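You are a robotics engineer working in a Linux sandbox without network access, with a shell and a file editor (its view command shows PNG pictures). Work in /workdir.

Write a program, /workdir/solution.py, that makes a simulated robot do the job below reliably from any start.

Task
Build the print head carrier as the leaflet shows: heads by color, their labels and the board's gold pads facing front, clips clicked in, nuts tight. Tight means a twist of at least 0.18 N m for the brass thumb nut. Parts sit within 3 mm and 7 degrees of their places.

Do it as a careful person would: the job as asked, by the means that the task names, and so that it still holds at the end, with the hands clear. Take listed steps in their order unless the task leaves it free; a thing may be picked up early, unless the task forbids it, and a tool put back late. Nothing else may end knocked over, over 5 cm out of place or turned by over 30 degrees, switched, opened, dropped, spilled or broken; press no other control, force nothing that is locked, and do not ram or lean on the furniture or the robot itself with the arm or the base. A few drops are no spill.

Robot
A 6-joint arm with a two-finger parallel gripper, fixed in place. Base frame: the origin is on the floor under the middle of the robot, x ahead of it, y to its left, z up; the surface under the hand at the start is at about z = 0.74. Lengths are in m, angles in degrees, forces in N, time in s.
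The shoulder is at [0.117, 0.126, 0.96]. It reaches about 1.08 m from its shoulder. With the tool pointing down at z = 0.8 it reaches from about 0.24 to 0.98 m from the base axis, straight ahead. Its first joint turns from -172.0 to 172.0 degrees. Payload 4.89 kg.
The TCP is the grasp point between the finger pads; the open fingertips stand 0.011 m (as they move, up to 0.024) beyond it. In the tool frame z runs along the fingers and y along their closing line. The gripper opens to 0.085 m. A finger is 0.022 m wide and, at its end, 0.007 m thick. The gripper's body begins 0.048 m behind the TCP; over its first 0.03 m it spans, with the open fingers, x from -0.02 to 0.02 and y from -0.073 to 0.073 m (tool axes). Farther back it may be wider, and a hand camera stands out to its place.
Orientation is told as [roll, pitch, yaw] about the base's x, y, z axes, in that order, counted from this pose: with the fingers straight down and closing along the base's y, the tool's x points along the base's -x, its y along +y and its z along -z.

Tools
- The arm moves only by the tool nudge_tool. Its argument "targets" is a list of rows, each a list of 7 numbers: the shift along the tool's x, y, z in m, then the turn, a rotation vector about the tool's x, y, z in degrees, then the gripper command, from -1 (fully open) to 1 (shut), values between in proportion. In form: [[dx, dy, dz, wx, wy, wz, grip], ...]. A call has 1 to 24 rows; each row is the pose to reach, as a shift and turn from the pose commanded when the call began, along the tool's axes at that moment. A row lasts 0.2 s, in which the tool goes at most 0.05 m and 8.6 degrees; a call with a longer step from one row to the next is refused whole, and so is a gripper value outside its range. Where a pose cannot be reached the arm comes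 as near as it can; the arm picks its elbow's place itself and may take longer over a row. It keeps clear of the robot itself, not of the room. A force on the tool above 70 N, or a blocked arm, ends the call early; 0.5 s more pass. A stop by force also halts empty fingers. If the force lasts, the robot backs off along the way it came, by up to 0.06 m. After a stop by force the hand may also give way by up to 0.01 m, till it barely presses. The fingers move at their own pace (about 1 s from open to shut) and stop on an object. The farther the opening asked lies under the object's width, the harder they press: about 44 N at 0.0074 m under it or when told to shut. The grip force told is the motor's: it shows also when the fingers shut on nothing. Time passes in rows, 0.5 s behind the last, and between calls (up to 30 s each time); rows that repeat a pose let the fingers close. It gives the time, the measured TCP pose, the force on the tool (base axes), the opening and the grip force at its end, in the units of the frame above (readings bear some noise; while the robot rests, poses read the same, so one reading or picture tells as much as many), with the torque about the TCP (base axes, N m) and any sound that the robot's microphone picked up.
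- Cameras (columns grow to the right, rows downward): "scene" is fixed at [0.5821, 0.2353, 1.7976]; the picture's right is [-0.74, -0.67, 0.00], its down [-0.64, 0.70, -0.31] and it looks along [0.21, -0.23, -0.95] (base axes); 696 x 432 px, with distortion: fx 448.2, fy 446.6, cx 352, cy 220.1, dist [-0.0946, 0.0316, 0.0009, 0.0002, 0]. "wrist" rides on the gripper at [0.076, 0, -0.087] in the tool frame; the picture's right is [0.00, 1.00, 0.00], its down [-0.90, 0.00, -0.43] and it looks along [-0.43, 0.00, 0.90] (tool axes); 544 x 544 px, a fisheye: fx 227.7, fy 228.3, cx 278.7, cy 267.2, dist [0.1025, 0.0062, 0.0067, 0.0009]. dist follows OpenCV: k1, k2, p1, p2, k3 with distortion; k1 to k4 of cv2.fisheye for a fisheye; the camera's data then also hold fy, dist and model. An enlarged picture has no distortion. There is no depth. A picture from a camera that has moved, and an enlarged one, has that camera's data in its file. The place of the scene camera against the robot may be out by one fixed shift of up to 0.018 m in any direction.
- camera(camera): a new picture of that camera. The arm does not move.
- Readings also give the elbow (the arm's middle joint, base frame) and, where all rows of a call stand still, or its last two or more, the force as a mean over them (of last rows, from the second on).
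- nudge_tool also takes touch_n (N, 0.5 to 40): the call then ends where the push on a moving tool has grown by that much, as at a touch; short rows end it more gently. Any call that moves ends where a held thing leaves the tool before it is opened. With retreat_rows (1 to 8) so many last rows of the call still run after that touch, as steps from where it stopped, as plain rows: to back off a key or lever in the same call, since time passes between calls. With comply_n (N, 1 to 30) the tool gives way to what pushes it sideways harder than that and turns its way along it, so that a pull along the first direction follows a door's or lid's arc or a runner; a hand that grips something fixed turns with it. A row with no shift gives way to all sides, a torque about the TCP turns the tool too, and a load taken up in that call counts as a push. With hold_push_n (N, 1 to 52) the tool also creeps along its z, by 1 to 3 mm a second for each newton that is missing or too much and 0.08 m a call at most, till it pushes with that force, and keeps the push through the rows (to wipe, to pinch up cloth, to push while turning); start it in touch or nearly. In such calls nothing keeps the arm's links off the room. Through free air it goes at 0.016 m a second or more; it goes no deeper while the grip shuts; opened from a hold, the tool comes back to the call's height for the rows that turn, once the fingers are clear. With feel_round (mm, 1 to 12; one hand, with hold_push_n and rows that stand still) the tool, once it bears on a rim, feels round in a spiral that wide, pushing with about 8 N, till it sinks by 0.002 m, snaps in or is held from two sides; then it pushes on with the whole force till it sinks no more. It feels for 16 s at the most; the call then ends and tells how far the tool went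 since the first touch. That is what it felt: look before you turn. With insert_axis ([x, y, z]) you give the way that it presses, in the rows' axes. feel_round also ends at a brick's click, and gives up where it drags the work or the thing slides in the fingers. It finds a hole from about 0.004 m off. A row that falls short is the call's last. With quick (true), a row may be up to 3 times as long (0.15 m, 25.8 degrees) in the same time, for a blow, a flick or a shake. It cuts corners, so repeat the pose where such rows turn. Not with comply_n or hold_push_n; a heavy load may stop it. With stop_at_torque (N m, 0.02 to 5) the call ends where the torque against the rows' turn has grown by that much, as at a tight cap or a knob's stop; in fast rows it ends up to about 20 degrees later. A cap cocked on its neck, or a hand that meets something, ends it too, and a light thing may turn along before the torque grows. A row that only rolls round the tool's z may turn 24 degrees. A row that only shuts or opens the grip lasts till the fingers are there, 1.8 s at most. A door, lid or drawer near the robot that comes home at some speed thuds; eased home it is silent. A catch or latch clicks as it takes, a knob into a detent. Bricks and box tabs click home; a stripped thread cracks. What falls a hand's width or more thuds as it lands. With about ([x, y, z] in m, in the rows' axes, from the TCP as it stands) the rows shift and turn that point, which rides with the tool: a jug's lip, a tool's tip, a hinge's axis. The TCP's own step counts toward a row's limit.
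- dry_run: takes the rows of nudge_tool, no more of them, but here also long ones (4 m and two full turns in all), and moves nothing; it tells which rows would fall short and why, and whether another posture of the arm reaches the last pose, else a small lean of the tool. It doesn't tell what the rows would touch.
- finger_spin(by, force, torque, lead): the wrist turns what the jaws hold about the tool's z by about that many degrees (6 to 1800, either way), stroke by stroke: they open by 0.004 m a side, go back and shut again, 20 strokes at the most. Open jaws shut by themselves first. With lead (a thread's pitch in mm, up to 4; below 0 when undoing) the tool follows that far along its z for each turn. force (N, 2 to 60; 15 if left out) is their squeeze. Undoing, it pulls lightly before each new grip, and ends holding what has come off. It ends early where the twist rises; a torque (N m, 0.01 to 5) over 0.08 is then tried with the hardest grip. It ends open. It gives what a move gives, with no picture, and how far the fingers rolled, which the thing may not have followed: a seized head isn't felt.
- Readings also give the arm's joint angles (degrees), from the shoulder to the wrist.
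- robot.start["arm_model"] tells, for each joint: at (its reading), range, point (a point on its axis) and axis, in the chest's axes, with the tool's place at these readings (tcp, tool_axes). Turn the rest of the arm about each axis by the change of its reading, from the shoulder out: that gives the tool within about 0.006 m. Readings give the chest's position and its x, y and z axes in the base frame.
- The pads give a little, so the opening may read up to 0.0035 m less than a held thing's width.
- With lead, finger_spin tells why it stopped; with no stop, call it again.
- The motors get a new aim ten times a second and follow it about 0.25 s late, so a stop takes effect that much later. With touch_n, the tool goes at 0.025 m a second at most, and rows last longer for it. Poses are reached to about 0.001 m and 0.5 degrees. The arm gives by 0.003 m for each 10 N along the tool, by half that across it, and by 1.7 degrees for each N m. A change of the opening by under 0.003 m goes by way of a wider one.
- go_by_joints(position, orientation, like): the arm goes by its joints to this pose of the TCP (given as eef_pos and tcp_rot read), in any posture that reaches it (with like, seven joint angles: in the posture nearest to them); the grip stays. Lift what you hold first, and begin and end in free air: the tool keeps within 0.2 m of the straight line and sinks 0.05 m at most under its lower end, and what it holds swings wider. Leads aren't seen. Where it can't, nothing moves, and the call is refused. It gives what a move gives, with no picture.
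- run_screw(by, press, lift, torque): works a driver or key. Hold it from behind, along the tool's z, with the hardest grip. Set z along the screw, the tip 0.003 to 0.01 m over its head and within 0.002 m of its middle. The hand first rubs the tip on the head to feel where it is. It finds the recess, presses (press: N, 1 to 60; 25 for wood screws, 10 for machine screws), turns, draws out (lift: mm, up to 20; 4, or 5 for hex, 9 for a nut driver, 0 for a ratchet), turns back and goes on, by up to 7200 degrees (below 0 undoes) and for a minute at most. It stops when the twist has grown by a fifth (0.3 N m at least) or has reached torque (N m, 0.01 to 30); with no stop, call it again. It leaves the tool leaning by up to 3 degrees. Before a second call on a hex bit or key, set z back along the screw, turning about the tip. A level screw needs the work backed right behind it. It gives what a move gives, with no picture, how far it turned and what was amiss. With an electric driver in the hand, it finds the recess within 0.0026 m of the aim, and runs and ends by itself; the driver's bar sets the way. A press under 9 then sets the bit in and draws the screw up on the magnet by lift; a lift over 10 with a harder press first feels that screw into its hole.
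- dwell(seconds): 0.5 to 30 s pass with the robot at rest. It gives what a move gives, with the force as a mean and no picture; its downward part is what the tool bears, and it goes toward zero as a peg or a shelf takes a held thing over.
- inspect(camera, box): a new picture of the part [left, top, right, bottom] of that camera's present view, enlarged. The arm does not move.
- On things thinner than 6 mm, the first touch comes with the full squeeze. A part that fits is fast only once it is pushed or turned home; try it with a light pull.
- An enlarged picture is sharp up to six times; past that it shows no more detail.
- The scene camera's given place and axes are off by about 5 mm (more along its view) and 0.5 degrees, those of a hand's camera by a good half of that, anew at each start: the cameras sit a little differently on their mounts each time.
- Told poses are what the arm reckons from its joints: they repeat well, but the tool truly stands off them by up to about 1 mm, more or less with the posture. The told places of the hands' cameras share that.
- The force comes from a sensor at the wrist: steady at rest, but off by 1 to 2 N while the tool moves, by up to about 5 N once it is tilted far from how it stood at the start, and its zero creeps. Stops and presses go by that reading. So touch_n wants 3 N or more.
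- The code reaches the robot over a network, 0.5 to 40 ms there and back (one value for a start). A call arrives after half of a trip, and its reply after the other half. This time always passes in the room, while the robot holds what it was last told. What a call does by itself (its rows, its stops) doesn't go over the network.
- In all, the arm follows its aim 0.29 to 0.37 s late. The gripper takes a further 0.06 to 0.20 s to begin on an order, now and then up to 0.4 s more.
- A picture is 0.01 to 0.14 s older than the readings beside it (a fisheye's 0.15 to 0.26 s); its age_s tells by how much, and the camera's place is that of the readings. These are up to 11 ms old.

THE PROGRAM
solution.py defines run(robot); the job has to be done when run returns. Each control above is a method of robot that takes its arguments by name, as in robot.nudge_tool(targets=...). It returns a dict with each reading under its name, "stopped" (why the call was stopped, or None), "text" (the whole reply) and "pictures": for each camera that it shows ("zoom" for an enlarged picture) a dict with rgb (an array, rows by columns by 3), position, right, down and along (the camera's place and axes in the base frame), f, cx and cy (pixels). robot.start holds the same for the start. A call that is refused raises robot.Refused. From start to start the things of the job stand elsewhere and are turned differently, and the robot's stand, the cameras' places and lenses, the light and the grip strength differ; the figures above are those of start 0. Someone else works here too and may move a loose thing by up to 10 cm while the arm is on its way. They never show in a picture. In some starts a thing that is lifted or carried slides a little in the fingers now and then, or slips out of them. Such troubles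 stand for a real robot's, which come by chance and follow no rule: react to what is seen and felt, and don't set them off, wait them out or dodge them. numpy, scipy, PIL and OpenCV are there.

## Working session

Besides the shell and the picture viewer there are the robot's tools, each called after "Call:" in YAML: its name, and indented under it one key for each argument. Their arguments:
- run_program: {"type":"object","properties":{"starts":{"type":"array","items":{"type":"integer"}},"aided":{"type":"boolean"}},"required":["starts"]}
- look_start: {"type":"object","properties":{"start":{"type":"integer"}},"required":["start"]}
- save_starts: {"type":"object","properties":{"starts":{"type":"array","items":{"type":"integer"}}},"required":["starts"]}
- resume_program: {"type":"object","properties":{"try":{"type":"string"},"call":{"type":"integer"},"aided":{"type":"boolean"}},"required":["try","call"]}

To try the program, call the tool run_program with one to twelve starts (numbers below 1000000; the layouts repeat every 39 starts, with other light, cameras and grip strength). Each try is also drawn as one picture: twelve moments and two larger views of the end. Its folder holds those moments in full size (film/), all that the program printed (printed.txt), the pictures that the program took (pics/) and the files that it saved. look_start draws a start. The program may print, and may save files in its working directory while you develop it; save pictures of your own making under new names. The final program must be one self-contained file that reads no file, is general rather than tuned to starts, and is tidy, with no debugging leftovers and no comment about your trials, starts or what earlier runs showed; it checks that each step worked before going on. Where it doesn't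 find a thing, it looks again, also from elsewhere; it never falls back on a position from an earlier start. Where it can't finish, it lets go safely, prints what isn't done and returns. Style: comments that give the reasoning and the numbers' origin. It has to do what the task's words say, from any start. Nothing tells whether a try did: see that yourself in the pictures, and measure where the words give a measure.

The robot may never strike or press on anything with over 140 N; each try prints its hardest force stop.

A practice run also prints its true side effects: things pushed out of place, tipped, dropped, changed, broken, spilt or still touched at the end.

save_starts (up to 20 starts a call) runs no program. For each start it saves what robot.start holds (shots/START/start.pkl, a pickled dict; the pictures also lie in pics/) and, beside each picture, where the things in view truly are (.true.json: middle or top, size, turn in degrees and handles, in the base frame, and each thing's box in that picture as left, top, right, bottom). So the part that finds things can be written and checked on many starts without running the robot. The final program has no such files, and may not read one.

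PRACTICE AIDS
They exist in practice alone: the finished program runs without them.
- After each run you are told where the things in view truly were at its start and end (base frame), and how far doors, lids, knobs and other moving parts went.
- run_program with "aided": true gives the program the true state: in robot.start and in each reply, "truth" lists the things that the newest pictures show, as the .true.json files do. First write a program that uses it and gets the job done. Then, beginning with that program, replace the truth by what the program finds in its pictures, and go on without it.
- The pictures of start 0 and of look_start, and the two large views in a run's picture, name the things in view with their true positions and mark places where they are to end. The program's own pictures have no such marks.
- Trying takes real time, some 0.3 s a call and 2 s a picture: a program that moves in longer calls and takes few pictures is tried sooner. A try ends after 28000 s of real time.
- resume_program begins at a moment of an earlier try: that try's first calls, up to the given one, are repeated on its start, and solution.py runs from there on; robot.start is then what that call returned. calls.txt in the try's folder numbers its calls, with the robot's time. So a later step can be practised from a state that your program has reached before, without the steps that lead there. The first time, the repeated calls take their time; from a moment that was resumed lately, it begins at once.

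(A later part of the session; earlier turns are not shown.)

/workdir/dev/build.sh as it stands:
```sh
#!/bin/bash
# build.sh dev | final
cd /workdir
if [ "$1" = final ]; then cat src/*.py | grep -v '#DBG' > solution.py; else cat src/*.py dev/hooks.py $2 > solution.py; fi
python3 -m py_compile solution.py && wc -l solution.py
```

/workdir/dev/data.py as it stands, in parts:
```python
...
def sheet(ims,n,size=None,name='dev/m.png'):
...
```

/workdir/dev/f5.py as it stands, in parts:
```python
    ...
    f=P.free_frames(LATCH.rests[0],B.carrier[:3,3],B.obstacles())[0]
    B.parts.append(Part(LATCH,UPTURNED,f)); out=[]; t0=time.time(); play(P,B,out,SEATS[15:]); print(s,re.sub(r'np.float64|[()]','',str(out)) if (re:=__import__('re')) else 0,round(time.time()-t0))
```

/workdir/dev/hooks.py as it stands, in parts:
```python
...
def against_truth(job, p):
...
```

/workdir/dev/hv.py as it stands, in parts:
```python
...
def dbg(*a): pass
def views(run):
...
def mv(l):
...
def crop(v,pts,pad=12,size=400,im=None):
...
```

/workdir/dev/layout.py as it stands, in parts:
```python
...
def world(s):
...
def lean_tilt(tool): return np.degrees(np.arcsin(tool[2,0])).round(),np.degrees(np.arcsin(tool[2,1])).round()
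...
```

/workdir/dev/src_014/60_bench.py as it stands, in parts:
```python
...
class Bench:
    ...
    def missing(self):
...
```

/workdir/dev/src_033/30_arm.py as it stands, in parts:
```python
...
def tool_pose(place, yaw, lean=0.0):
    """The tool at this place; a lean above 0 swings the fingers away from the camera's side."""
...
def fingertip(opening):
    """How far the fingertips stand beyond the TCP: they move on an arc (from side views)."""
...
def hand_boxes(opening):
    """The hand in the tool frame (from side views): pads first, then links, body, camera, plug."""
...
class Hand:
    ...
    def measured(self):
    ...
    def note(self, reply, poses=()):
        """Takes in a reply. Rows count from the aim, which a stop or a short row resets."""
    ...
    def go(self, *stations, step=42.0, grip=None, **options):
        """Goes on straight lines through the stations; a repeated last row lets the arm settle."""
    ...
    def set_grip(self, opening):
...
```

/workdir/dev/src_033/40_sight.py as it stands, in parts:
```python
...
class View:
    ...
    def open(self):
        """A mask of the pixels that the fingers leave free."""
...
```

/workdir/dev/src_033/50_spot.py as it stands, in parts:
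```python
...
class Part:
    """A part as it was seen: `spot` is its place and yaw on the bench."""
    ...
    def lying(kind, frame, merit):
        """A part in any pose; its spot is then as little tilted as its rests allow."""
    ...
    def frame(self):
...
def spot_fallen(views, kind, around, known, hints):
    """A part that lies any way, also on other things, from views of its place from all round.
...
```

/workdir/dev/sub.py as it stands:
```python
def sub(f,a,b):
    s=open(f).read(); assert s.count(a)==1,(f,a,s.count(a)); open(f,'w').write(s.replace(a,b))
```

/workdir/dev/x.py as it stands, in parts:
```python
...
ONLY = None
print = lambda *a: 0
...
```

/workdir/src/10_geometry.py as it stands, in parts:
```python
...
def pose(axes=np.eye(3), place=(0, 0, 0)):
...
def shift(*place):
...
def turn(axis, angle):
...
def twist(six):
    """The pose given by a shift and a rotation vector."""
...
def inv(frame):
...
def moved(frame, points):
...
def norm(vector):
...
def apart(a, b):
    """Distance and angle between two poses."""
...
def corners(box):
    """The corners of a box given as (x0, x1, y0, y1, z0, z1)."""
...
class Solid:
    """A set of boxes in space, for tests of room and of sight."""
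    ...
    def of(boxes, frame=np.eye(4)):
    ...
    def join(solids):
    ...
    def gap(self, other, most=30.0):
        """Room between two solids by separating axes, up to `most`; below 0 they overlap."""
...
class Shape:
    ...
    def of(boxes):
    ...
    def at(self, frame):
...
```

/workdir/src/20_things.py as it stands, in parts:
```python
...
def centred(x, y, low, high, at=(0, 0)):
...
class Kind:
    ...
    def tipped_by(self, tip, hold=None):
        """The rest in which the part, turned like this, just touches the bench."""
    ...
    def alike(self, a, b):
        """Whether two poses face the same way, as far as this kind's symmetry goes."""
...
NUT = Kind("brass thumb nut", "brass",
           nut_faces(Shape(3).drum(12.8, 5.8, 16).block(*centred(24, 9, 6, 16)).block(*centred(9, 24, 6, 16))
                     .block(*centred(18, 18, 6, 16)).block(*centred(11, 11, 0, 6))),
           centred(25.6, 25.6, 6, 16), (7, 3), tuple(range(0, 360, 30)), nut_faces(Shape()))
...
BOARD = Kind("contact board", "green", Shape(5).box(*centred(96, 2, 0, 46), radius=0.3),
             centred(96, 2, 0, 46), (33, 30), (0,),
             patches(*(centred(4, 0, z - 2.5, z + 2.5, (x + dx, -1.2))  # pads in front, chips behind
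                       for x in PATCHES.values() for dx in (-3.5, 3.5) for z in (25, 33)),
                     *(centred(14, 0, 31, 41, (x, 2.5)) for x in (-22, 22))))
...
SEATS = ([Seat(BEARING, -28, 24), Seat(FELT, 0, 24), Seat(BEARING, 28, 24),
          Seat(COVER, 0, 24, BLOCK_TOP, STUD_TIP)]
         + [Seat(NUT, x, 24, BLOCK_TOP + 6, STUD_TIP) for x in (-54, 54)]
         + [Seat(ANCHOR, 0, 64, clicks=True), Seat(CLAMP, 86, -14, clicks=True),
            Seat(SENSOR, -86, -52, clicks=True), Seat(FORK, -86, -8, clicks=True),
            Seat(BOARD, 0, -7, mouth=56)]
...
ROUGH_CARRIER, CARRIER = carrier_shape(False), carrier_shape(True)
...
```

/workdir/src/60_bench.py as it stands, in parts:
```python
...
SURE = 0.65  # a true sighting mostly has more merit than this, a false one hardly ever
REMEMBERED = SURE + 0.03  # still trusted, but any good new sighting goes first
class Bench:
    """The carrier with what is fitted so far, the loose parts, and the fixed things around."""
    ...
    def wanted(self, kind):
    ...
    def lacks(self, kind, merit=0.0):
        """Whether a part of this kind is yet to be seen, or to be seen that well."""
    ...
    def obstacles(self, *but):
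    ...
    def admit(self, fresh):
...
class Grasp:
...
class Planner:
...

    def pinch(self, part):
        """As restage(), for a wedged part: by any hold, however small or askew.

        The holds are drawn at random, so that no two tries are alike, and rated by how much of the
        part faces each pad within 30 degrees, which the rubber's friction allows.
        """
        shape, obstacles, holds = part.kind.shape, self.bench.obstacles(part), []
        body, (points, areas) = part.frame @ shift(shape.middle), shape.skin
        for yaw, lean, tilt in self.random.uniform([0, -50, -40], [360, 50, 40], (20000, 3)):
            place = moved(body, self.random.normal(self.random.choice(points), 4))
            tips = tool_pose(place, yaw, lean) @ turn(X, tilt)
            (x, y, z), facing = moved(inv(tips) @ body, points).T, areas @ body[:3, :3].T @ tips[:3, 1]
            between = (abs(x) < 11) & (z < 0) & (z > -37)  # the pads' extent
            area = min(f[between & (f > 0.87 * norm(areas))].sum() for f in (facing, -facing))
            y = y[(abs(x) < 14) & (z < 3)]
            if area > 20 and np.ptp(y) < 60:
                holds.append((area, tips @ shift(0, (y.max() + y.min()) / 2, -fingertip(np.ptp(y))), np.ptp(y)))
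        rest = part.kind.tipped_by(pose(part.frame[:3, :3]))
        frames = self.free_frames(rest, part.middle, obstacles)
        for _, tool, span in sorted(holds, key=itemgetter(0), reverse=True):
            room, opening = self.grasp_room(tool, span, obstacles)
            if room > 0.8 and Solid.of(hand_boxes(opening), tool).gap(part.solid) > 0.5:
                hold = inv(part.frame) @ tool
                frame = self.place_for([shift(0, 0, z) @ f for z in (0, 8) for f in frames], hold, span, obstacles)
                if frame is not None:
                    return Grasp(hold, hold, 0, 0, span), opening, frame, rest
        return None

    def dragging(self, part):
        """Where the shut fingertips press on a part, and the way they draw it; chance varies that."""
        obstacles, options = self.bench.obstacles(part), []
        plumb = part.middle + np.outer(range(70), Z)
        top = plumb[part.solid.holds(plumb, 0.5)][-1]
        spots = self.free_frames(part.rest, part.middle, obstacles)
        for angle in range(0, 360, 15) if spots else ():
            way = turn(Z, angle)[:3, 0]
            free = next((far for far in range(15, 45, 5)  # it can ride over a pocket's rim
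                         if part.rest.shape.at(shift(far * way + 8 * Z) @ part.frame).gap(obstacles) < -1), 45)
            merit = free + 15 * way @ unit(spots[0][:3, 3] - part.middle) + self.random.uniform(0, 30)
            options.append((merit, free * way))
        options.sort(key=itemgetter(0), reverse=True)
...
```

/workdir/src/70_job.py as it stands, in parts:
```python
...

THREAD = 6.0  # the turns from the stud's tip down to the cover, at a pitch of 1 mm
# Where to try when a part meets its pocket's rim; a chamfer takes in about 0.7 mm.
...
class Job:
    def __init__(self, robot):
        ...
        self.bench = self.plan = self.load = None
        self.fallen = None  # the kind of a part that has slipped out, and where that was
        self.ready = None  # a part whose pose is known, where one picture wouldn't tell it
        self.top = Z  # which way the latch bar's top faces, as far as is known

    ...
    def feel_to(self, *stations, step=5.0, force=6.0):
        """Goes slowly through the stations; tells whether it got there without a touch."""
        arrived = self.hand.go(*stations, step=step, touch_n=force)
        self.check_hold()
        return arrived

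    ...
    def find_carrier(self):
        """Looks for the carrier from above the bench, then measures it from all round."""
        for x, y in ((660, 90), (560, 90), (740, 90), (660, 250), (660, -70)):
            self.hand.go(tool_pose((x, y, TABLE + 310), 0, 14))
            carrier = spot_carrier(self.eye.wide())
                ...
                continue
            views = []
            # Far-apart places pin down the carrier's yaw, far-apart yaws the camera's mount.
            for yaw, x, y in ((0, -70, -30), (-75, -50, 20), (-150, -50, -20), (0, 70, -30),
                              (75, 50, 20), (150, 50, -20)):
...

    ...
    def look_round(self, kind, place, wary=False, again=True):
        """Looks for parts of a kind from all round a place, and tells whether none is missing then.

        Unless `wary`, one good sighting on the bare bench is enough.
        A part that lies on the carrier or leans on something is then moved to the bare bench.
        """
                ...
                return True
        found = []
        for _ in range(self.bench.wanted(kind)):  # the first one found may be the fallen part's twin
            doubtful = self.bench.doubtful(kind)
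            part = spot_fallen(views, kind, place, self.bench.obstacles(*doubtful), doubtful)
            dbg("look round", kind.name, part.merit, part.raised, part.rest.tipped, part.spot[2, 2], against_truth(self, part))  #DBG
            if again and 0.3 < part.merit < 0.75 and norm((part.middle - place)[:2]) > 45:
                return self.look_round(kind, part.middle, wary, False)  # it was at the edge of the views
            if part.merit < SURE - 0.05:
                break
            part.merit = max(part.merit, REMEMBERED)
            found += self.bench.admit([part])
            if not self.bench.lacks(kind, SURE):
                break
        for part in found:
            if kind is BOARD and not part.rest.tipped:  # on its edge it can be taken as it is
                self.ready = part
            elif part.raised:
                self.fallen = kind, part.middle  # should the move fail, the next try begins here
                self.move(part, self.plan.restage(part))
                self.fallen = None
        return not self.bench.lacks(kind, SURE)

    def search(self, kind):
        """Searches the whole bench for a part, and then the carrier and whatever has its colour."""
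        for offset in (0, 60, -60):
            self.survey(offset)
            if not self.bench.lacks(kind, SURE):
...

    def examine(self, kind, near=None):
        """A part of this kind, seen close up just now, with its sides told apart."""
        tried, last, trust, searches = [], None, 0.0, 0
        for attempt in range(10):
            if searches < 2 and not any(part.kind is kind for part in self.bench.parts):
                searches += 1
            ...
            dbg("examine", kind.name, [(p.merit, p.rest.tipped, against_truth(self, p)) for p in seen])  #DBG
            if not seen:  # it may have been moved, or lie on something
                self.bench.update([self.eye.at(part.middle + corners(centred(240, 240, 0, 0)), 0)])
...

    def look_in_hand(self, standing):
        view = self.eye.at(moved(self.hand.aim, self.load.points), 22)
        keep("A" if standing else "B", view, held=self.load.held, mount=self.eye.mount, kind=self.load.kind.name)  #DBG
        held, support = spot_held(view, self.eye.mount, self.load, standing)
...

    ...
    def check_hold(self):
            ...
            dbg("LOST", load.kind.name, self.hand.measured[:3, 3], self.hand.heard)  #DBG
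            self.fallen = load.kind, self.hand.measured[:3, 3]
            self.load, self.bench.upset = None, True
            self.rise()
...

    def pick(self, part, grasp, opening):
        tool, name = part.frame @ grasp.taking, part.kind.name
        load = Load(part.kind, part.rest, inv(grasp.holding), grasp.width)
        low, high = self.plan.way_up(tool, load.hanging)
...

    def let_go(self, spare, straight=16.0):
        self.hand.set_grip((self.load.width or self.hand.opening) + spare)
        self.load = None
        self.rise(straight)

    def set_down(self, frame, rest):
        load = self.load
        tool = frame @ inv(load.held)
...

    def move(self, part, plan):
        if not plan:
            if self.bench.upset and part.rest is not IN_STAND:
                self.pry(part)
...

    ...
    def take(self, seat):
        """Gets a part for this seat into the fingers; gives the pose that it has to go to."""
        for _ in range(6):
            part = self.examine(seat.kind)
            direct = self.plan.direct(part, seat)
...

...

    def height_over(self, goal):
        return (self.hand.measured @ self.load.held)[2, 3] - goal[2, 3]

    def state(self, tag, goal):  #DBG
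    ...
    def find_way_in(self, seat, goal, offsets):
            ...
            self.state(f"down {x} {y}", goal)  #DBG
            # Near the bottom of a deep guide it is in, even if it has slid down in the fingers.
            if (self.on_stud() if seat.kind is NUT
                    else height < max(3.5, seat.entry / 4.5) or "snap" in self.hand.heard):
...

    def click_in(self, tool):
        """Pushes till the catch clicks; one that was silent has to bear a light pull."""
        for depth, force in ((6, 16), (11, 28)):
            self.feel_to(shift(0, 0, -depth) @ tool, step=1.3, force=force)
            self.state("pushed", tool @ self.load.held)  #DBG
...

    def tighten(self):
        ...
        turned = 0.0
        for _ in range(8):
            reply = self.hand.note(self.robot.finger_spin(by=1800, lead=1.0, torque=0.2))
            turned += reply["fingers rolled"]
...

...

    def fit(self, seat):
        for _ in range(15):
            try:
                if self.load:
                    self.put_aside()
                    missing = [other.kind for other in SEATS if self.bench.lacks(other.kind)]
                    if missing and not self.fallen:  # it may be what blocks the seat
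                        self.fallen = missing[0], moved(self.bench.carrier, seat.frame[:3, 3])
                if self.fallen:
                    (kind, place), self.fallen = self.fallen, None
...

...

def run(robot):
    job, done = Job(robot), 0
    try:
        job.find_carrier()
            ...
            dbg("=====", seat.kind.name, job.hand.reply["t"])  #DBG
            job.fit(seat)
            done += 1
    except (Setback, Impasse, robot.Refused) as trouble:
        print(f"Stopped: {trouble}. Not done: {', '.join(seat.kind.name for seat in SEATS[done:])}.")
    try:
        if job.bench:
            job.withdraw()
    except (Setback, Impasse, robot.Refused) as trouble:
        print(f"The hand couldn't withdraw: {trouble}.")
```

```bash
cd /workdir && cat > /tmp/e.py <<'E'
exec(open('dev/sub.py').read())
B='src/60_bench.py'; J='src/70_job.py'
old=open(J).read(); a=old.index('        found = []\n        for _ in range(self.bench.wanted'); b=old.index('    def search(self')
new='''        for _ in range(self.bench.wanted(kind)):  # the first one found may be the fallen part's twin
            doubtful = self.bench.doubtful(kind)
            part = spot_fallen(views, kind, place, self.bench.obstacles(*doubtful), doubtful)
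            dbg("look round", kind.name, part.merit, part.raised, part.rest.tipped, part.spot[2, 2], against_truth(self, part))  #DBG
            if again and 0.3 < part.merit < 0.75 and norm((part.middle - place)[:2]) > 45:
                return self.look_round(kind, part.middle, wary, False)  # it was at the edge of the views
            if part.merit < SURE - 0.05:
                return False
            part.merit = max(part.merit, REMEMBERED)
            self.bench.admit([part])
            if kind is BOARD and not part.rest.tipped:  # on its edge it can be taken as it is
                self.ready = part
            elif part.raised:
                self.fallen = kind, part.middle  # should the move fail, the next try begins here
                self.move(part, self.plan.restage(part))
                self.fallen = None
            if part.raised or not self.bench.lacks(kind, SURE):
                return True
        return False

'''
open(J,'w').write(old[:a]+new+old[b:])
sub(J,'''        """Looks for parts of a kind from all round a place, and tells whether none is missing then.

        Unless `wary`, one good sighting on the bare bench is enough.
        A part that lies''','''        """Looks for a missing part from all round a place, and tells whether it was found.

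        Unless `wary`, one good sighting on the bare bench is enough.
        A part that lies''')
sub(J,'''                    missing = [other.kind for other in SEATS if self.bench.lacks(other.kind)]
                    if missing and not self.fallen:  # it may be what blocks the seat
                        self.fallen = missing[0], moved(self.bench.carrier, seat.frame[:3, 3])
''','''                    if self.slipped and not self.fallen:  # what fell last may lie in the seat
                        self.fallen = self.slipped, moved(self.bench.carrier, seat.frame[:3, 3])
''')
sub(J,'''        self.fallen = None  # the kind of a part that has slipped out, and where that was
''','''        self.slipped = None  # the kind of the part that last slipped out of the fingers
        self.fallen = None  # the kind of a part that is yet to be looked for, and where
''')
sub(J,'''            self.fallen = load.kind, self.hand.measured[:3, 3]
''','''            self.slipped, self.fallen = load.kind, (load.kind, self.hand.measured[:3, 3])
''')
E
python3 /tmp/e.py; cat dev/f8.py; cat > dev/g4.py <<'E'
exec(open('dev/hv.py').read())
L=[l for l in views('035_start208') if l['tag']=='round'][-8:-4]
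print(L[0]['truth'] and [t for t in L[0]['truth'] if 'nut' in t['name']])
V=[mv(l) for l in L]; C=L[0]['carrier']
B=Bench(C); B.fitted=[SEATS[3]]
p=spot_fallen(V,NUT,L[0]['at'],B.obstacles(),[])
print(p.merit, (inv(C)@p.frame).round(2))
pickle.dump((C,p.frame),open('/tmp/w208.pkl','wb'))
ims=[]
for v in V:
    im,M=crop(v,p.middle+corners(centred(70,70,-10,10)),0,450)
    ims.append(im)
sheet(ims,4)
E
python3 dev/g4.py
```

```text
exec(open('dev/layout.py').read())
import os
CASES=[('031_start81',29,3),('031_start85',17,7),('033_start159',22,3),('033_start159',56,3),('033_start163',37,7)]
L=views('032_start128'); R=[i for i,l in enumerate(L) if l['tag']=='round' and l['kind']=='encoder fork']; CASES.append(('032_start128',R[0],11))
if not os.path.exists('dev/wedges.pkl'):
    out=[]
    for run,i,s in CASES:
        LL=views(run); l=LL[i]; kind=KINDS[l['kind']]; arm,B,P=world(s); B.carrier=l['carrier']; B.fixtures=[(CARRIER,B.carrier)]
        fitted={'031_start81':[3,6,7,8][:l['n']],'032_start128':[3,7,8],'033_start159':[3,4][:l['n']],'033_start163':[0,1]}.get(run,[3]); B.fitted=[SEATS[k] for k in fitted]
        B.parts=[]
        p=spot_fallen([mv(m) for m in LL[i:i+4]],kind,l['at'],B.obstacles(),[]); out.append((run,s,fitted,B.carrier,kind.name,p.frame))
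    pickle.dump(out,open('dev/wedges.pkl','wb'))
for run,s,fitted,carrier,name,frame in pickle.load(open('dev/wedges.pkl','rb')):
    arm,B,P=world(s); B.carrier=carrier; B.fixtures=[(CARRIER,carrier)]; B.fitted=[SEATS[k] for k in fitted]
    p=Part.lying(KINDS[name],frame,1); B.parts=[p]; print(run,name,moved(inv(carrier),p.middle), 'restage',bool(P.restage(p)))
    for _ in range(1):
        t0=time.time(); d=P.pinch(p); print('   ',d and (np.array(lean_tilt(p.frame@d[0].taking)),d[0].span,d[1],d[2][:3,3]),round(time.time()-t0,1))
[{'name': 'brass thumb nut', 'centre': [0.648, 0.526, 0.748], 'size': [0.026, 0.026, 0.016], 'yaw': -113.0, 'tilt': 0, 'foot_top_z': [0.74, 0.756]}, {'name': 'brass thumb nut', 'centre': [0.848, 0.18, 0.778], 'size': [0.026, 0.026, 0.016], 'yaw': -121.0, 'tilt': 102, 'foot_top_z': [0.761, 0.795]}]
0.8356052213864504 [[ -0.31   0.3    0.9  -73.12]
 [  0.94  -0.06   0.34 -14.45]
 [  0.15   0.95  -0.27  40.11]
 [  0.     0.     0.     1.  ]]
```

View /workdir/dev/m.png

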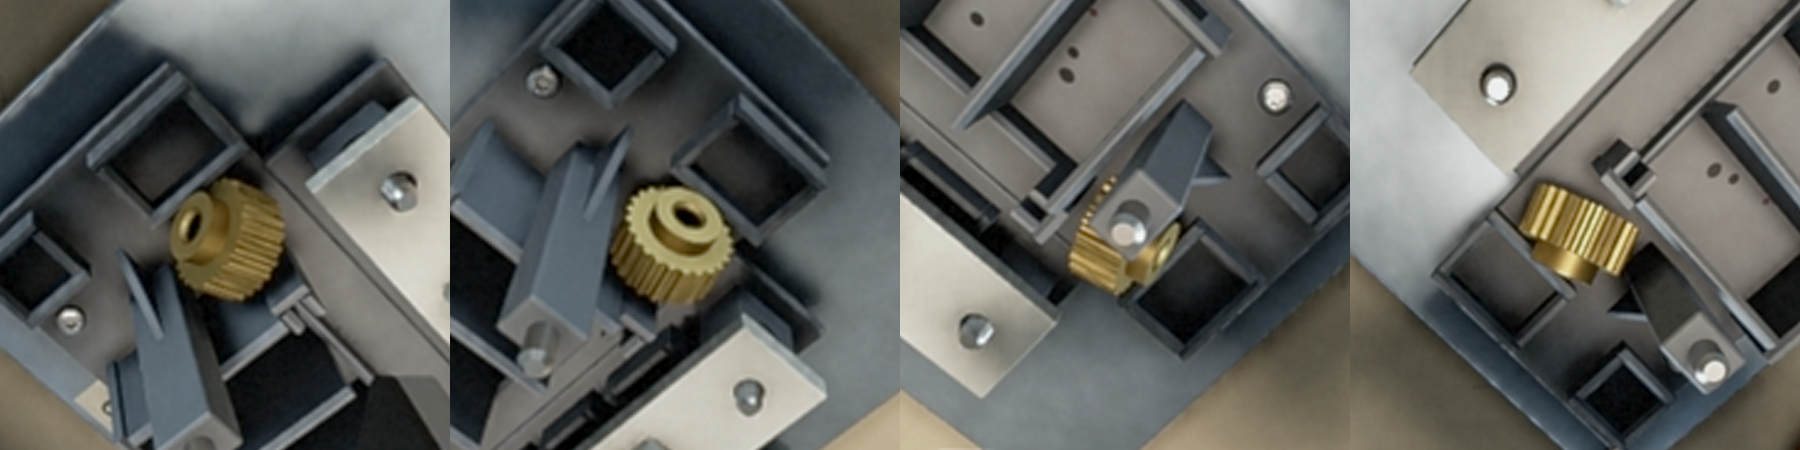

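```bash
cd /workdir && cat > dev/g5.py <<'E'
exec(open('dev/layout.py').read())
C,F=pickle.load(open('/tmp/w208.pkl','rb'))
cases=[(13,C,F,[3])]+[(s,c,f,fit) for run,s,fit,c,name,f in pickle.load(open('dev/wedges.pkl','rb')) if 'nut' in name]
for s,C,F,fit_ in cases:
    arm,B,P=world(s); B.carrier=C; B.fixtures=[(CARRIER,C)]; B.fitted=[SEATS[k] for k in fit_]
    part=Part.lying(NUT,F,1); B.parts=[part]; print(moved(inv(C),part.middle),(inv(C)@part.frame)[:3,2])
    shape, obstacles, holds = part.kind.shape, B.obstacles(part), []
    body, (points, areas) = part.frame @ shift(shape.middle), shape.skin
    rng=np.random.default_rng(1); t0=time.time()
    for yaw, lean, tilt in rng.uniform([0, -65, -55], [360, 65, 55], (60000, 3)):
        place = moved(body, rng.normal(rng.choice(points), 5))
        tips = tool_pose(place, yaw, lean) @ turn(X, tilt)
        (x, y, z), facing = moved(inv(tips) @ body, points).T, areas @ body[:3, :3].T @ tips[:3, 1]
        between = (abs(x) < 11) & (z < 0) & (z > -37)
        area = min(f[between & (f > 0.8 * norm(areas))].sum() for f in (facing, -facing))
        y = y[(abs(x) < 12) & (z < 1)]
        if area > 5 and np.ptp(y) < 60:
            tool=tips @ shift(0, (y.max() + y.min()) / 2, -fingertip(np.ptp(y))); span=np.ptp(y)
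            g=min(Solid.of(hand_boxes(span+e),tool).gap(obstacles,5) for e in (0,4))
            if g>-1: holds.append((round(g,1),round(area),round(span),round(yaw),round(lean),round(tilt),round(P.room(tool,span+4,obstacles),1),moved(inv(C),tool[:3,3]+fingertip(span)*tool[:3,2]).round()))
    print(len(holds),round(time.time()-t0))
    for h in sorted(holds,key=lambda h:-min(h[0],1.5)*20-h[1])[:8]: print('  ',*h)
E
python3 dev/g5.py
```

```text
[-65.91 -11.73  37.97] [ 0.9   0.34 -0.27]
8 35
   1.3 31 18 267 16 -3 1.3 [-77.  -9.  38.]
   -0.6 58 19 228 61 -36 -100.0 [-65. -12.  44.]
   -0.7 59 19 36 -60 52 -100.0 [-65. -13.  45.]
   0.1 31 17 109 -23 -10 0.1 [-79. -14.  36.]
   0.4 16 15 245 24 -14 0.4 [-68. -10.  43.]
   -0.4 28 12 117 -8 -24 -0.4 [-79. -18.  37.]
   -0.7 29 19 78 -7 13 -0.7 [-71. -10.  42.]
   -0.9 26 17 70 -8 25 -0.9 [-75.  -8.  40.]
[-61.98  -6.72  39.2 ] [-0.67  0.5   0.54]
39 34
   1.6 40 22 179 61 -54 -100.0 [-62. -14.  52.]
   1.7 19 21 238 -5 -20 2.1 [-70.  -4.  46.]
   2.0 18 21 58 -1 30 2.2 [-70.  -4.  44.]
   3.0 18 21 54 -3 30 3.2 [-71.  -4.  45.]
   1.8 18 20 58 0 32 1.8 [-69.  -6.  45.]
   0.2 39 23 219 -10 -26 1.0 [-71.   1.  45.]
   -0.1 41 22 202 57 -40 1.2 [-60. -14.  53.]
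   -0.1 40 22 245 1 -20 0.2 [-71.  -5.  44.]
[-66.57  -7.89  42.15] [ 0.68 -0.22 -0.7 ]
219 41
   1.5 66 16 239 57 -15 1.5 [-66. -11.  48.]
   1.6 65 16 162 -8 -38 1.6 [-66.  -2.  47.]
   1.8 65 16 342 0 43 1.8 [-66.  -5.  46.]
   2.6 65 18 352 15 41 2.6 [-66.  -2.  48.]
   2.2 65 12 163 -3 -45 2.2 [-68.  -4.  45.]
   1.9 64 16 38 -48 34 1.9 [-66. -13.  49.]
   1.7 63 12 261 39 3 1.7 [-71.  -7.  44.]
   1.6 61 19 88 -8 5 1.6 [-76. -10.  42.]
```

```bash
cd /workdir && cat > /tmp/e.py <<'E'
exec(open('dev/sub.py').read())
B='src/60_bench.py'; J='src/70_job.py'
old=open(B).read(); a=old.index('    def pinch(self'); b=old.index('    def dragging(self')
new='''    def pinch(self, part):
        """As restage(), for a wedged part: by any hold, however small or askew.

        The holds are climbed to from random ones, so that no two tries are alike. They are rated by
        the hand's room, and by how much of the part faces each pad within the 35 degrees that the
        rubber's friction allows.
        """
        shape, obstacles = part.kind.shape, self.bench.obstacles(part)
        body, (points, areas) = part.frame @ shift(shape.middle), shape.skin

        def rated(tips):
            (x, y, z), facing = moved(inv(tips) @ body, points).T, areas @ body[:3, :3].T @ tips[:3, 1]
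            between = (abs(x) < 10) & (z < -1) & (z > -37)  # well within the pads
            area = min(f[between & (f > 0.82 * norm(areas))].sum() for f in (facing, -facing))
            y = y[(abs(x) < 13) & (z < 2)]
            if area < 10 or np.ptp(y) > 60 or tips[2, 2] > -0.5:
                return -np.inf, tips
            span = np.ptp(y) + 2  # the points stop short of the corners
            tips = tips @ shift(0, (y.max() + y.min()) / 2, 0)
            tool = tips @ shift(0, 0, -fingertip(span))
            room = min(self.room(tool, span + extra, obstacles) for extra in (-2, 7))
            return area ** 0.5 + 4 * min(room, 2), tips, tool, span

        holds = [rated(tool_pose(moved(body, self.random.normal(self.random.choice(points), 4)), yaw, lean)
                       @ turn(X, tilt))
                 for yaw, lean, tilt in self.random.uniform([0, -50, -40], [360, 50, 40], (8000, 3))]
        for step in np.geomspace(2, 0.5, 50):
            holds = sorted(holds, key=itemgetter(0), reverse=True)[:max(20, int(60 * step))]
            holds = [max(hold, rated(hold[1] @ twist(self.random.normal(0, step * np.repeat([1, 4], 3)))),
                         key=itemgetter(0)) for hold in holds if hold[0] > -np.inf]
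        rest = part.kind.tipped_by(pose(part.frame[:3, :3]))
        frames = self.free_frames(rest, part.middle, obstacles)
        for _, _, tool, span in holds:
            room, opening = self.grasp_room(tool, span, obstacles)
            if room > 0.8 and Solid.of(hand_boxes(opening), tool).gap(part.solid) > 0.5:
                hold = inv(part.frame) @ tool
                frame = self.place_for([shift(0, 0, z) @ f for z in (0, 8) for f in frames], hold, span, obstacles)
                if frame is not None:
                    return Grasp(hold, hold, 0, 0, span), opening, frame, rest
        return None

'''
open(B,'w').write(old[:a]+new+old[b:])
sub(B,'self.random.uniform(0, 30)','self.random.uniform(0, 60)')
E
python3 /tmp/e.py; cat > dev/g6.py <<'E'
exec(open('dev/layout.py').read())
C,F=pickle.load(open('/tmp/w208.pkl','rb'))
cases=[('208',13,[3],C,'brass thumb nut',F)]+pickle.load(open('dev/wedges.pkl','rb'))
for run,s,fitted,carrier,name,frame in cases:
    arm,B,P=world(s); B.carrier=carrier; B.fixtures=[(CARRIER,carrier)]; B.fitted=[SEATS[k] for k in fitted]
    p=Part.lying(KINDS[name],frame,1); B.parts=[p]; print(run,name,moved(inv(carrier),p.middle))
    for _ in range(2):
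        t0=time.time(); d=P.pinch(p)
        if d: t=p.frame@d[0].taking
        print('   ',d and (np.array(lean_tilt(t)),round(d[0].span),round(d[1]),moved(inv(carrier),t[:3,3]+fingertip(d[0].span)*t[:3,2]).round(),(inv(carrier)@t)[:3,1].round(1),round(P.room(t,d[1],B.obstacles(p)),1)),round(time.time()-t0,1))
E
python3 dev/g6.py | sed 's/np.float64//g; s/array//g'
```

```text
208 brass thumb nut [-65.91 -11.73  37.97]
    None 10.3
    None 9.7
031_start81 cable clamp [64.93 -3.51 41.41]
    (([ 23., -43.]), 34, 48, ([61.,  6., 47.]), ([ 0.5,  0.5, -0.7]), (5.4)) 9.5
    (([-21.,  45.]), 34, 48, ([61.,  8., 47.]), ([-0.5, -0.5,  0.7]), (5.3)) 8.7
031_start85 contact board [16.59 24.62 66.9 ]
    (([ 0., 55.]), 6, 13, ([30.,  9., 72.]), ([0. , 0.6, 0.8]), (2.4)) 8.4
    (([  2., -45.]), 9, 16, ([21., 16., 66.]), ([ 0. , -0.7, -0.7]), (3.7)) 8.4
033_start159 brass thumb nut [-61.98  -6.72  39.2 ]
    (([ 6., 10.]), 20, 27, ([-70.,  -2.,  50.]), ([0.6, 0.7, 0.2]), (2.3)) 12.2
    (([ 1., 16.]), 19, 33, ([-70.,  -3.,  48.]), ([0.6, 0.7, 0.3]), (3.0)) 10.0
033_start159 brass thumb nut [-66.57  -7.89  42.15]
    (([-16., -39.]), 19, 26, ([-67.,  -4.,  47.]), ([-0.7,  0.4, -0.6]), (2.1)) 10.0
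    (([-27.,  27.]), 19, 26, ([-65., -14.,  49.]), ([0.7, 0.6, 0.4]), (2.2)) 11.7
033_start163 rod bearing [21.44  1.97 38.1 ]
    (([10., -1.]), 23, 30, ([20., 11., 45.]), ([ 1. ,  0.2, -0. ]), (2.9)) 12.1
    (([16.,  2.]), 23, 30, ([19., 12., 46.]), ([1. , 0.2, 0. ]), (3.6)) 9.1
032_start128 encoder fork [-67.89 -11.29  37.59]
    (([-1.,  4.]), 26, 33, ([-83.,  -9.,  36.]), ([0.2, 1. , 0.1]), (2.8)) 10.9
    (([2., 0.]), 25, 32, ([-84.,  -9.,  36.]), ([0.1, 1. , 0. ]), (2.1)) 9.4
```

```bash
cd /workdir && sed -n '1,/^class Shape/p' src/10_geometry.py; sed -n '/^class Solid/,$p' src/10_geometry.py | head -5; sed -n 1,60p src/40_sight.py; cat src/45_eye.py
```

```text
import itertools
from functools import cached_property
from operator import itemgetter

import cv2
import numpy as np
from scipy.ndimage import gaussian_filter1d, map_coordinates
from scipy.spatial.transform import Rotation

# ---------------------------------------------------------------------------
# Geometry. Lengths are in mm, angles in degrees, poses are 4 x 4 matrices.
# ---------------------------------------------------------------------------

X, Y, Z = np.eye(3)
TABLE = 740.0  # height of the bench top, from the task


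def pose(axes=np.eye(3), place=(0, 0, 0)):
    result = np.eye(4)
    result[:3, :3], result[:3, 3] = axes, place
    return result


def shift(*place):
    return pose(place=np.ravel(place))


def turn(axis, angle):
    return pose(Rotation.from_rotvec(axis * float(angle), degrees=True).as_matrix())


def twist(six):
    """The pose given by a shift and a rotation vector."""
    return pose(Rotation.from_rotvec(six[3:], degrees=True).as_matrix(), six[:3])


def untwist(frame):
    return np.r_[frame[:3, 3], Rotation.from_matrix(frame[:3, :3]).as_rotvec(degrees=True)]


def inv(frame):
    return pose(frame[:3, :3].T, -frame[:3, :3].T @ frame[:3, 3])


def moved(frame, points):
    return np.asarray(points, float) @ frame[:3, :3].T + frame[:3, 3]


def norm(vector):
    return np.linalg.norm(vector, axis=-1)


def unit(vector):
    return vector / np.maximum(norm(vector), 1e-9)[..., None]


def apart(a, b):
    """Distance and angle between two poses."""
    six = untwist(inv(a) @ b)
    return norm(six[:3]), norm(six[3:])


def heading(frame):
    return np.degrees(np.arctan2(frame[1, 0], frame[0, 0]))


def on_table(x, y, yaw):
    return shift(x, y, TABLE) @ turn(Z, yaw)


def corners(box):
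    """The corners of a box given as (x0, x1, y0, y1, z0, z1)."""
    return np.array(list(itertools.product(box[0:2], box[2:4], box[4:6])), float)


class Solid:
    """A set of boxes in space, for tests of room and of sight."""

    def __init__(self, middle, axes, half):
        self.middle, self.axes, self.half = middle, axes, half

    @staticmethod
    def of(boxes, frame=np.eye(4)):
        boxes = np.array(boxes, float).reshape(-1, 3, 2)
        return Solid(moved(frame, boxes.mean(2)), np.tile(frame[:3, :3], (len(boxes), 1, 1)),
                     abs(boxes[:, :, 1] - boxes[:, :, 0]) / 2)

    @staticmethod
    def join(solids):
        solids = [Solid.of([])] + list(solids)
        return Solid(*(np.concatenate([getattr(s, key) for s in solids])
                       for key in ("middle", "axes", "half")))

    def gap(self, other, most=30.0):
        """Room between two solids by separating axes, up to `most`; below 0 they overlap."""
        offset = other.middle[None] - self.middle[:, None]
        i, j = np.nonzero(norm(offset) - norm(self.half)[:, None] - norm(other.half)[None] < most)
        if not len(i):
            return most
        a, b = self.axes[i].transpose(0, 2, 1), other.axes[j].transpose(0, 2, 1)
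        ways = np.concatenate([a, b, np.cross(a[:, :, None], b[:, None]).reshape(-1, 9, 3)], 1)
        ways = unit(np.where(norm(ways)[..., None] > 1e-3, ways, a[:, :1]))
        room = (abs(ways @ offset[i, j][..., None])
                - abs(ways @ self.axes[i]) @ self.half[i][..., None]
                - abs(ways @ other.axes[j]) @ other.half[j][..., None])
        return min(most, room.max(1).min())

    def beneath(self, points, radius):
        """Which points have a box within `radius` of the plumb line through them."""
        offset = (points[:, None] - self.middle) * [1, 1, 0]
        outside = abs(np.einsum("pbi,bij->pbj", offset, self.axes)) - self.half
        return norm(np.maximum(outside, 0)).min(1) < radius

    def seen_in(self, frame):
        """The same boxes in the axes of a frame."""
        return Solid(moved(inv(frame), self.middle), frame[:3, :3].T @ self.axes, self.half)

    def holds(self, points, margin=0.0):
        inside = np.zeros(len(points), bool)
        for middle, axes, half in zip(self.middle, self.axes, self.half):
            inside |= (abs((points - middle) @ axes) < half + margin).all(1)
        return inside

    def lowest(self):
        return (self.middle[:, 2] - (abs(self.axes[:, 2]) * self.half).sum(1)).min()

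    def hides(self, eye, points, margin=0.3):
        """Which points are hidden from the eye; the margin keeps a box off its own edges."""
        hidden = np.zeros(len(points), bool)
        for middle, axes, half in zip(self.middle, self.axes, self.half - margin):
            start = (points - middle) @ axes
            way = (eye - points) @ axes + 1e-9
            low, high = (-half - start) / way, (half - start) / way
            enter, leave = np.minimum(low, high).max(1), np.maximum(low, high).min(1)
            hidden |= (enter < leave) & (leave > 0) & (enter < 1)
        return hidden


class Shape:
class Solid:
    """A set of boxes in space, for tests of room and of sight."""

    def __init__(self, middle, axes, half):
        self.middle, self.axes, self.half = middle, axes, half
# ---------------------------------------------------------------------------
# Pictures, and fitting shapes to their edges
# ---------------------------------------------------------------------------

class View:
    """An enlarged (hence undistorted) picture of the hand camera."""

    def __init__(self, picture, tool, opening):
        self.rgb, self.focal = picture["rgb"], picture["f"]
        self.centre = np.array([picture["cx"], picture["cy"]])
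        axes = Rotation.from_matrix(np.c_[picture["right"], picture["down"], picture["along"]])
        self.told = pose(axes.as_matrix(), 1000 * np.array(picture["position"]))
        self.camera, self.tool, self.opening = self.told, tool, opening
        self.hand = Solid.of(hand_boxes(opening)[:11], inv(MOUNT))
        # The square root evens out the grain between light and shade.
        self.tone = cv2.GaussianBlur(16 * np.sqrt(self.rgb.astype(np.float32) + 4), (0, 0), 0.6)

    @property
    def eye(self):
        return self.camera[:3, 3]

    def pixels(self, seen):
        """Pixels of points given in the camera's frame."""
        return self.focal * seen[..., :2] / np.maximum(seen[..., 2:], 1.0) + self.centre

    def project(self, points):
        return self.pixels(moved(inv(self.camera), points))

    def sample(self, image, points):
        """The values of an image of this view at points in space; 0 outside of it."""
        return map_coordinates(image, np.moveaxis(self.project(points)[..., ::-1], -1, 0), order=0)

    def inside(self, pixels, margin=4):
        return ((pixels > margin) & (pixels < np.array(self.rgb.shape[1::-1]) - margin)).all(-1)

    def on_plane(self, pixels, height):
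        rays = np.concatenate([(pixels - self.centre) / self.focal,
                               np.ones(np.shape(pixels)[:-1] + (1,))], -1) @ self.camera[:3, :3].T
        return self.eye + rays * ((height - self.eye[2]) / np.minimum(rays[..., 2:], -1e-3))

    def scale(self, point):
        """Pixels per mm at a point."""
        return self.focal / max(moved(inv(self.camera), point)[2], 1.0)

    @property
    def table_scale(self):
        """Pixels per mm on the bench, as far as the camera's height tells."""
        return 0.9 * self.focal / (self.eye[2] - TABLE)

    def cover(self, shape, frame, origin=(0, 0), size=None):
        """A mask of the pixels that a shape takes up, in the picture or a part of it."""
        mask = np.zeros(self.rgb.shape[:2] if size is None else size, np.uint8)
        for box in (self.project(moved(frame, shape.points)) - origin).reshape(-1, 8, 2):
            hull = cv2.convexHull(np.int32(8 * np.clip(box, -3000, 3000)))
            cv2.fillConvexPoly(mask, hull, 1, shift=3)
        return mask

    @property
    def open(self):
        """A mask of the pixels that the fingers leave free."""
class Eye:
    """The hand camera, with the error of its mount once that is known."""

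    def __init__(self, hand):
        self.hand, self.lens = hand, hand.robot.start["pictures"]["wrist"]
        self.error = np.eye(4)  # the true camera in the frame of the told one
        self.biases = []

    @property
    def mount(self):
        return MOUNT @ self.error

    def shoot(self, box):
        reply = self.hand.robot.inspect(camera="wrist", box=[int(round(v)) for v in box])
        view = View(reply["pictures"]["zoom"], self.hand.aim, self.hand.opening)
        view.camera = view.told @ self.error
        self.biases.append((view.told @ inv(MOUNT))[:3, 3] - 1000 * np.array(self.hand.reply["eef_pos"]))
        self.hand.bias = np.mean(self.biases, axis=0)
        dbg("bias", self.biases[-1], self.hand.bias) if len(self.biases) % 10 == 0 else 0  #DBG
        return view

    def wide(self):
        """The widest window that the hand leaves free: about 60 degrees, above the fingers."""
        x, y = self.lens["cx"], self.lens["cy"]
        return self.shoot([x - 108, y - 160, x + 108, y + 32])

    def at(self, points, margin=8):
        """A window round the points; 92 pixels is the sixfold enlargement that is still sharp."""
        seen = moved(inv(self.hand.aim @ self.mount), points)
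        angle = np.minimum(np.arctan2(norm(seen[:, :2]), seen[:, 2]), 0.95)[:, None]
        bent = angle * np.polyval([*self.lens["dist"][::-1], 1], angle ** 2) * unit(seen[:, :2])
        pixels = bent * [self.lens["f"], self.lens["fy"]] + [self.lens["cx"], self.lens["cy"]]
        middle = (pixels.max(0) + pixels.min(0)) / 2
        half = np.maximum(np.ptp(pixels, axis=0) / 2 + margin, 40)
        return self.shoot(np.clip([*(middle - half), *(middle + half)], 0, 543))
```

```bash
cd /workdir && cp -r src dev/src_035 && cat > /tmp/e.py <<'E'
exec(open('dev/sub.py').read())
G='src/10_geometry.py'; T='src/20_things.py'; A='src/30_arm.py'; S='src/50_spot.py'; B='src/60_bench.py'; J='src/70_job.py'; Y_='src/45_eye.py'
sub(G,'''import itertools
from functools''','''"""Builds the print head carrier as its leaflet shows.

The hand camera finds the carrier and the loose parts by their colours, and measures them by fitting
their shapes to the edges in enlarged pictures. Then, in the leaflet's order, each part is

1. looked at close up, to tell its front from its back and its top from its underside;
2. taken by a grasp that also has room at its seat, or else first moved to a better place;
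3. measured in the fingers, as is its seat from just above;
4. lowered by touch, and clicked in or spun tight;
5. counted as fitted only if its depth, its click or its twist bears that out.

A part that slips out is looked for, set upright if need be, and taken anew.
"""

import itertools
from functools''')
sub(J,'''        """Goes slowly through the stations; tells whether it got there without a touch."""''',
'''        """Goes slowly through the stations; tells whether it got there without a touch.

        The force sensor is off by up to 2 N in motion, so no touch is set below 4 N.
        """''')
sub(J,'''        for x, y in ((660, 90), (560, 90), (740, 90), (660, 250), (660, -70)):
''','''        # The camera looks ahead of the hand, so these places cover the middle of the arm's reach.
        for x, y in ((660, 90), (560, 90), (740, 90), (660, 250), (660, -70)):
''')
sub(J,'''        views = []
        for y, lean, xs in''','''        views = []
        # One row before the carrier and one over it; a view is some 400 mm wide on the bench.
        for y, lean, xs in''')
sub(J,'''        for offset in (0, 60, -60):
''','''        for offset in (0, 60, -60):  # from other places each time, in case something hides it
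''')
sub(J,'''        """A part of this kind, seen close up just now, with its sides told apart."""''',
'''        """A part of this kind, seen close up just now, with its sides told apart.

        Each look is from a new side, and asks for a little less certainty than the one before.
        """''')
sub(J,'''            if not seen:  # it may have been moved, or lie on something''','''            if not seen:  # it may have been moved, by up to 100 mm, or lie on something''')
sub(J,'''    def look_in_hand(self, standing):
''','''    def look_in_hand(self, standing):
        """Corrects the part's pose in the fingers, if over half of its outline bears that out."""
''')
sub(J,'''    def pick(self, part, grasp, opening):
''','''    def pick(self, part, grasp, opening):
        """Takes a part and lifts it; the opening tells whether the fingers got what they should."""
''')
sub(J,'''    def let_go(self, spare, straight=16.0):
        self.hand.set_grip((self.load.width or self.hand.opening) + spare)
        self.load = None
        self.rise(straight)

    def set_down(self, frame, rest):
''','''    def let_go(self, spare):
        """Opens by only so many mm, as there is little room between the fitted parts, and rises."""
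        self.hand.set_grip((self.load.width or self.hand.opening) + spare)
        self.load = None
        self.rise()

    def set_down(self, frame, rest):
        """Lowers the held part at this pose till it touches, and lets go."""
''')
sub(J,'''    def move(self, part, plan):
''','''    def move(self, part, plan):
        """Carries out a plan of restage() or pinch(); without one, a fallen part is pried at."""
''')
sub(J,'''        for _ in range(6):
            part = self.examine(seat.kind)''','''        for _ in range(6):  # enough to clear a neighbour, move the part and turn it over twice
            part = self.examine(seat.kind)''')
sub(J,'''    def height_over(self, goal):
''','''    def height_over(self, goal):
        """How far the held part is above its goal."""
''')
sub(J,'''            # Near the bottom of a deep guide it is in, even if it has slid down in the fingers.
''','''            # A rim stops it at 8.6 mm or more. Near the bottom of a deep guide it is in, even if
            # it has slid down in the fingers.
''')
sub(J,'''        for depth, force in ((6, 16), (11, 28)):
''','''        for depth, force in ((6, 16), (11, 28)):  # the aim lies deeper, as the arm gives 3 mm for 10 N
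''')
sub(J,'''        for _ in range(8):
            reply = self.hand.note(self.robot.finger_spin''','''        for _ in range(8):  # a call ends after 20 strokes, which make some two turns
            reply = self.hand.note(self.robot.finger_spin''')
sub(J,'''    def fit(self, seat):
''','''    def fit(self, seat):
        """Fits a part to this seat; after a setback it clears up and begins anew."""
''')
sub(J,'''def run(robot):
    job, done = Job(robot), 0
''','''def run(robot):
    job = Job(robot)
''')
sub(J,'''            job.fit(seat)
            done += 1
    except (Setback, Impasse, robot.Refused) as trouble:
        print(f"Stopped: {trouble}. Not done: {', '.join(seat.kind.name for seat in SEATS[done:])}.")
    try:
        if job.bench:
            job.withdraw()
    except (Setback, Impasse, robot.Refused) as trouble:
        print(f"The hand couldn't withdraw: {trouble}.")''','''            job.fit(seat)
        print("All parts are fitted.")
    except Exception as trouble:  # whatever it was, the hand still has to let go and withdraw
        dbg("CRASH", __import__("traceback").format_exc())  #DBG
        left = SEATS[len(job.bench.fitted) if job.bench else 0:]
        print(f"Stopped: {trouble}. Not done: {', '.join(seat.kind.name for seat in left)}.")
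    try:
        if job.bench:
            job.withdraw()
    except (Setback, Impasse, robot.Refused) as trouble:
        print(f"The hand couldn't withdraw: {trouble}.")''')
sub(J,'''THREAD = 6.0  # the turns from the stud's tip down to the cover, at a pitch of 1 mm''','''THREAD = 6.0  # the turns from where a nut catches down to the cover: an M6 stud has a pitch of 1 mm''')
E
python3 /tmp/e.py; grep -n "let_go(" src/*.py dev/drop2.py; grep -h "spun" runs/035_start237/dbg.txt | cut -c1-100; sed -n '/    def pry/,/    def move/p' src/70_job.py; awk 'length>120 && !/#DBG/' src/*.py | wc -l; python3 -m pyflakes --version
```

```text
src/70_job.py:268:    def let_go(self, spare):
src/70_job.py:283:        self.let_go(10)
src/70_job.py:443:        self.let_go(12 if seat.kind is NUT else 6)
1325 spun 970.00 None [834.09 68.86 826.3 ]
1410 spun 1870.00 None [834.19 69.16 825.4 ]
1457 spun 2172.00 the twist at the wrist rose to the torque asked for [833.99 68.56 825.6 ]
1935 spun 970.00 None [833.77 -38.48 825.59]
2002 spun 1870.00 None [834.27 -38.58 825.49]
2043 spun 2172.00 the twist at the wrist rose to the torque asked for [833.97 -38.48 825.79]
    def pry(self, part):
        """Gets a wedged part out by any hold, or else by the fingertips' friction on its top."""
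        plan = self.plan.pinch(part)
        stroke = not plan and self.plan.dragging(part)
        dbg("pry", plan and (plan[0].span, plan[1], part.frame[2, :3] @ plan[0].taking[:3, :3]), stroke and stroke[1])  #DBG
        if plan:
            self.move(part, plan)
            self.fallen = part.kind, self.bench.parts.pop().middle
        elif stroke:
            tool, way = stroke
            low, high = self.plan.way_up(tool, 30, 25)
            self.travel(high, 0)
            self.feel_to(low, shift(0, 0, -8) @ tool, step=2, force=5)
            self.feel_to(shift(0, 0, -2.5) @ self.hand.aim, force=15)  # the arm gives 3 mm for 10 N
            dbg("drag", way, self.hand.measured[:3, 3] - tool[:3, 3], self.hand.force)  #DBG
            self.feel_to(shift(way) @ self.hand.aim, step=3, force=20)
            self.rise()
            self.bench.forget(part)
            self.ready, self.fallen = None, (part.kind, part.middle + way)

    def move(self, part, plan):
0
python3.13: No module named pyflakes
```

```bash
cd /workdir && sed -i 's/a call ends after 20 strokes, which make some two turns/a call ends after 20 strokes, which make under three turns/' src/70_job.py
(cat dev/drop2.py dev/layouts.txt; cat <<'E'
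LIMIT = 2100
Job.tighten = lambda self: True
def C(only, where, tumble=False, skip=(), **kw): return dict(ONLY=only, TUMBLE=tumble, DROP=lambda seat: None if SEATS.index(seat) in skip else where, **kw)
N = lambda: C([3, 4, 5], 'seat', skip=[3])
Bg = lambda: C([0, 1, 2], 'seat', skip=[1])
CONFIG = {0: N(), 1: Bg(), 2: N(), 3: Bg(), 4: N(), 5: N(), 6: Bg(), 7: N(), 8: C([3, 7, 9], 'seat', skip=[3]), 9: N(), 10: C([3, 8, 9], 'seat', skip=[3]), 11: N()}
E
) > dev/x.py; dev/build.sh dev dev/x.py
```

```text
2238 solution.py
```

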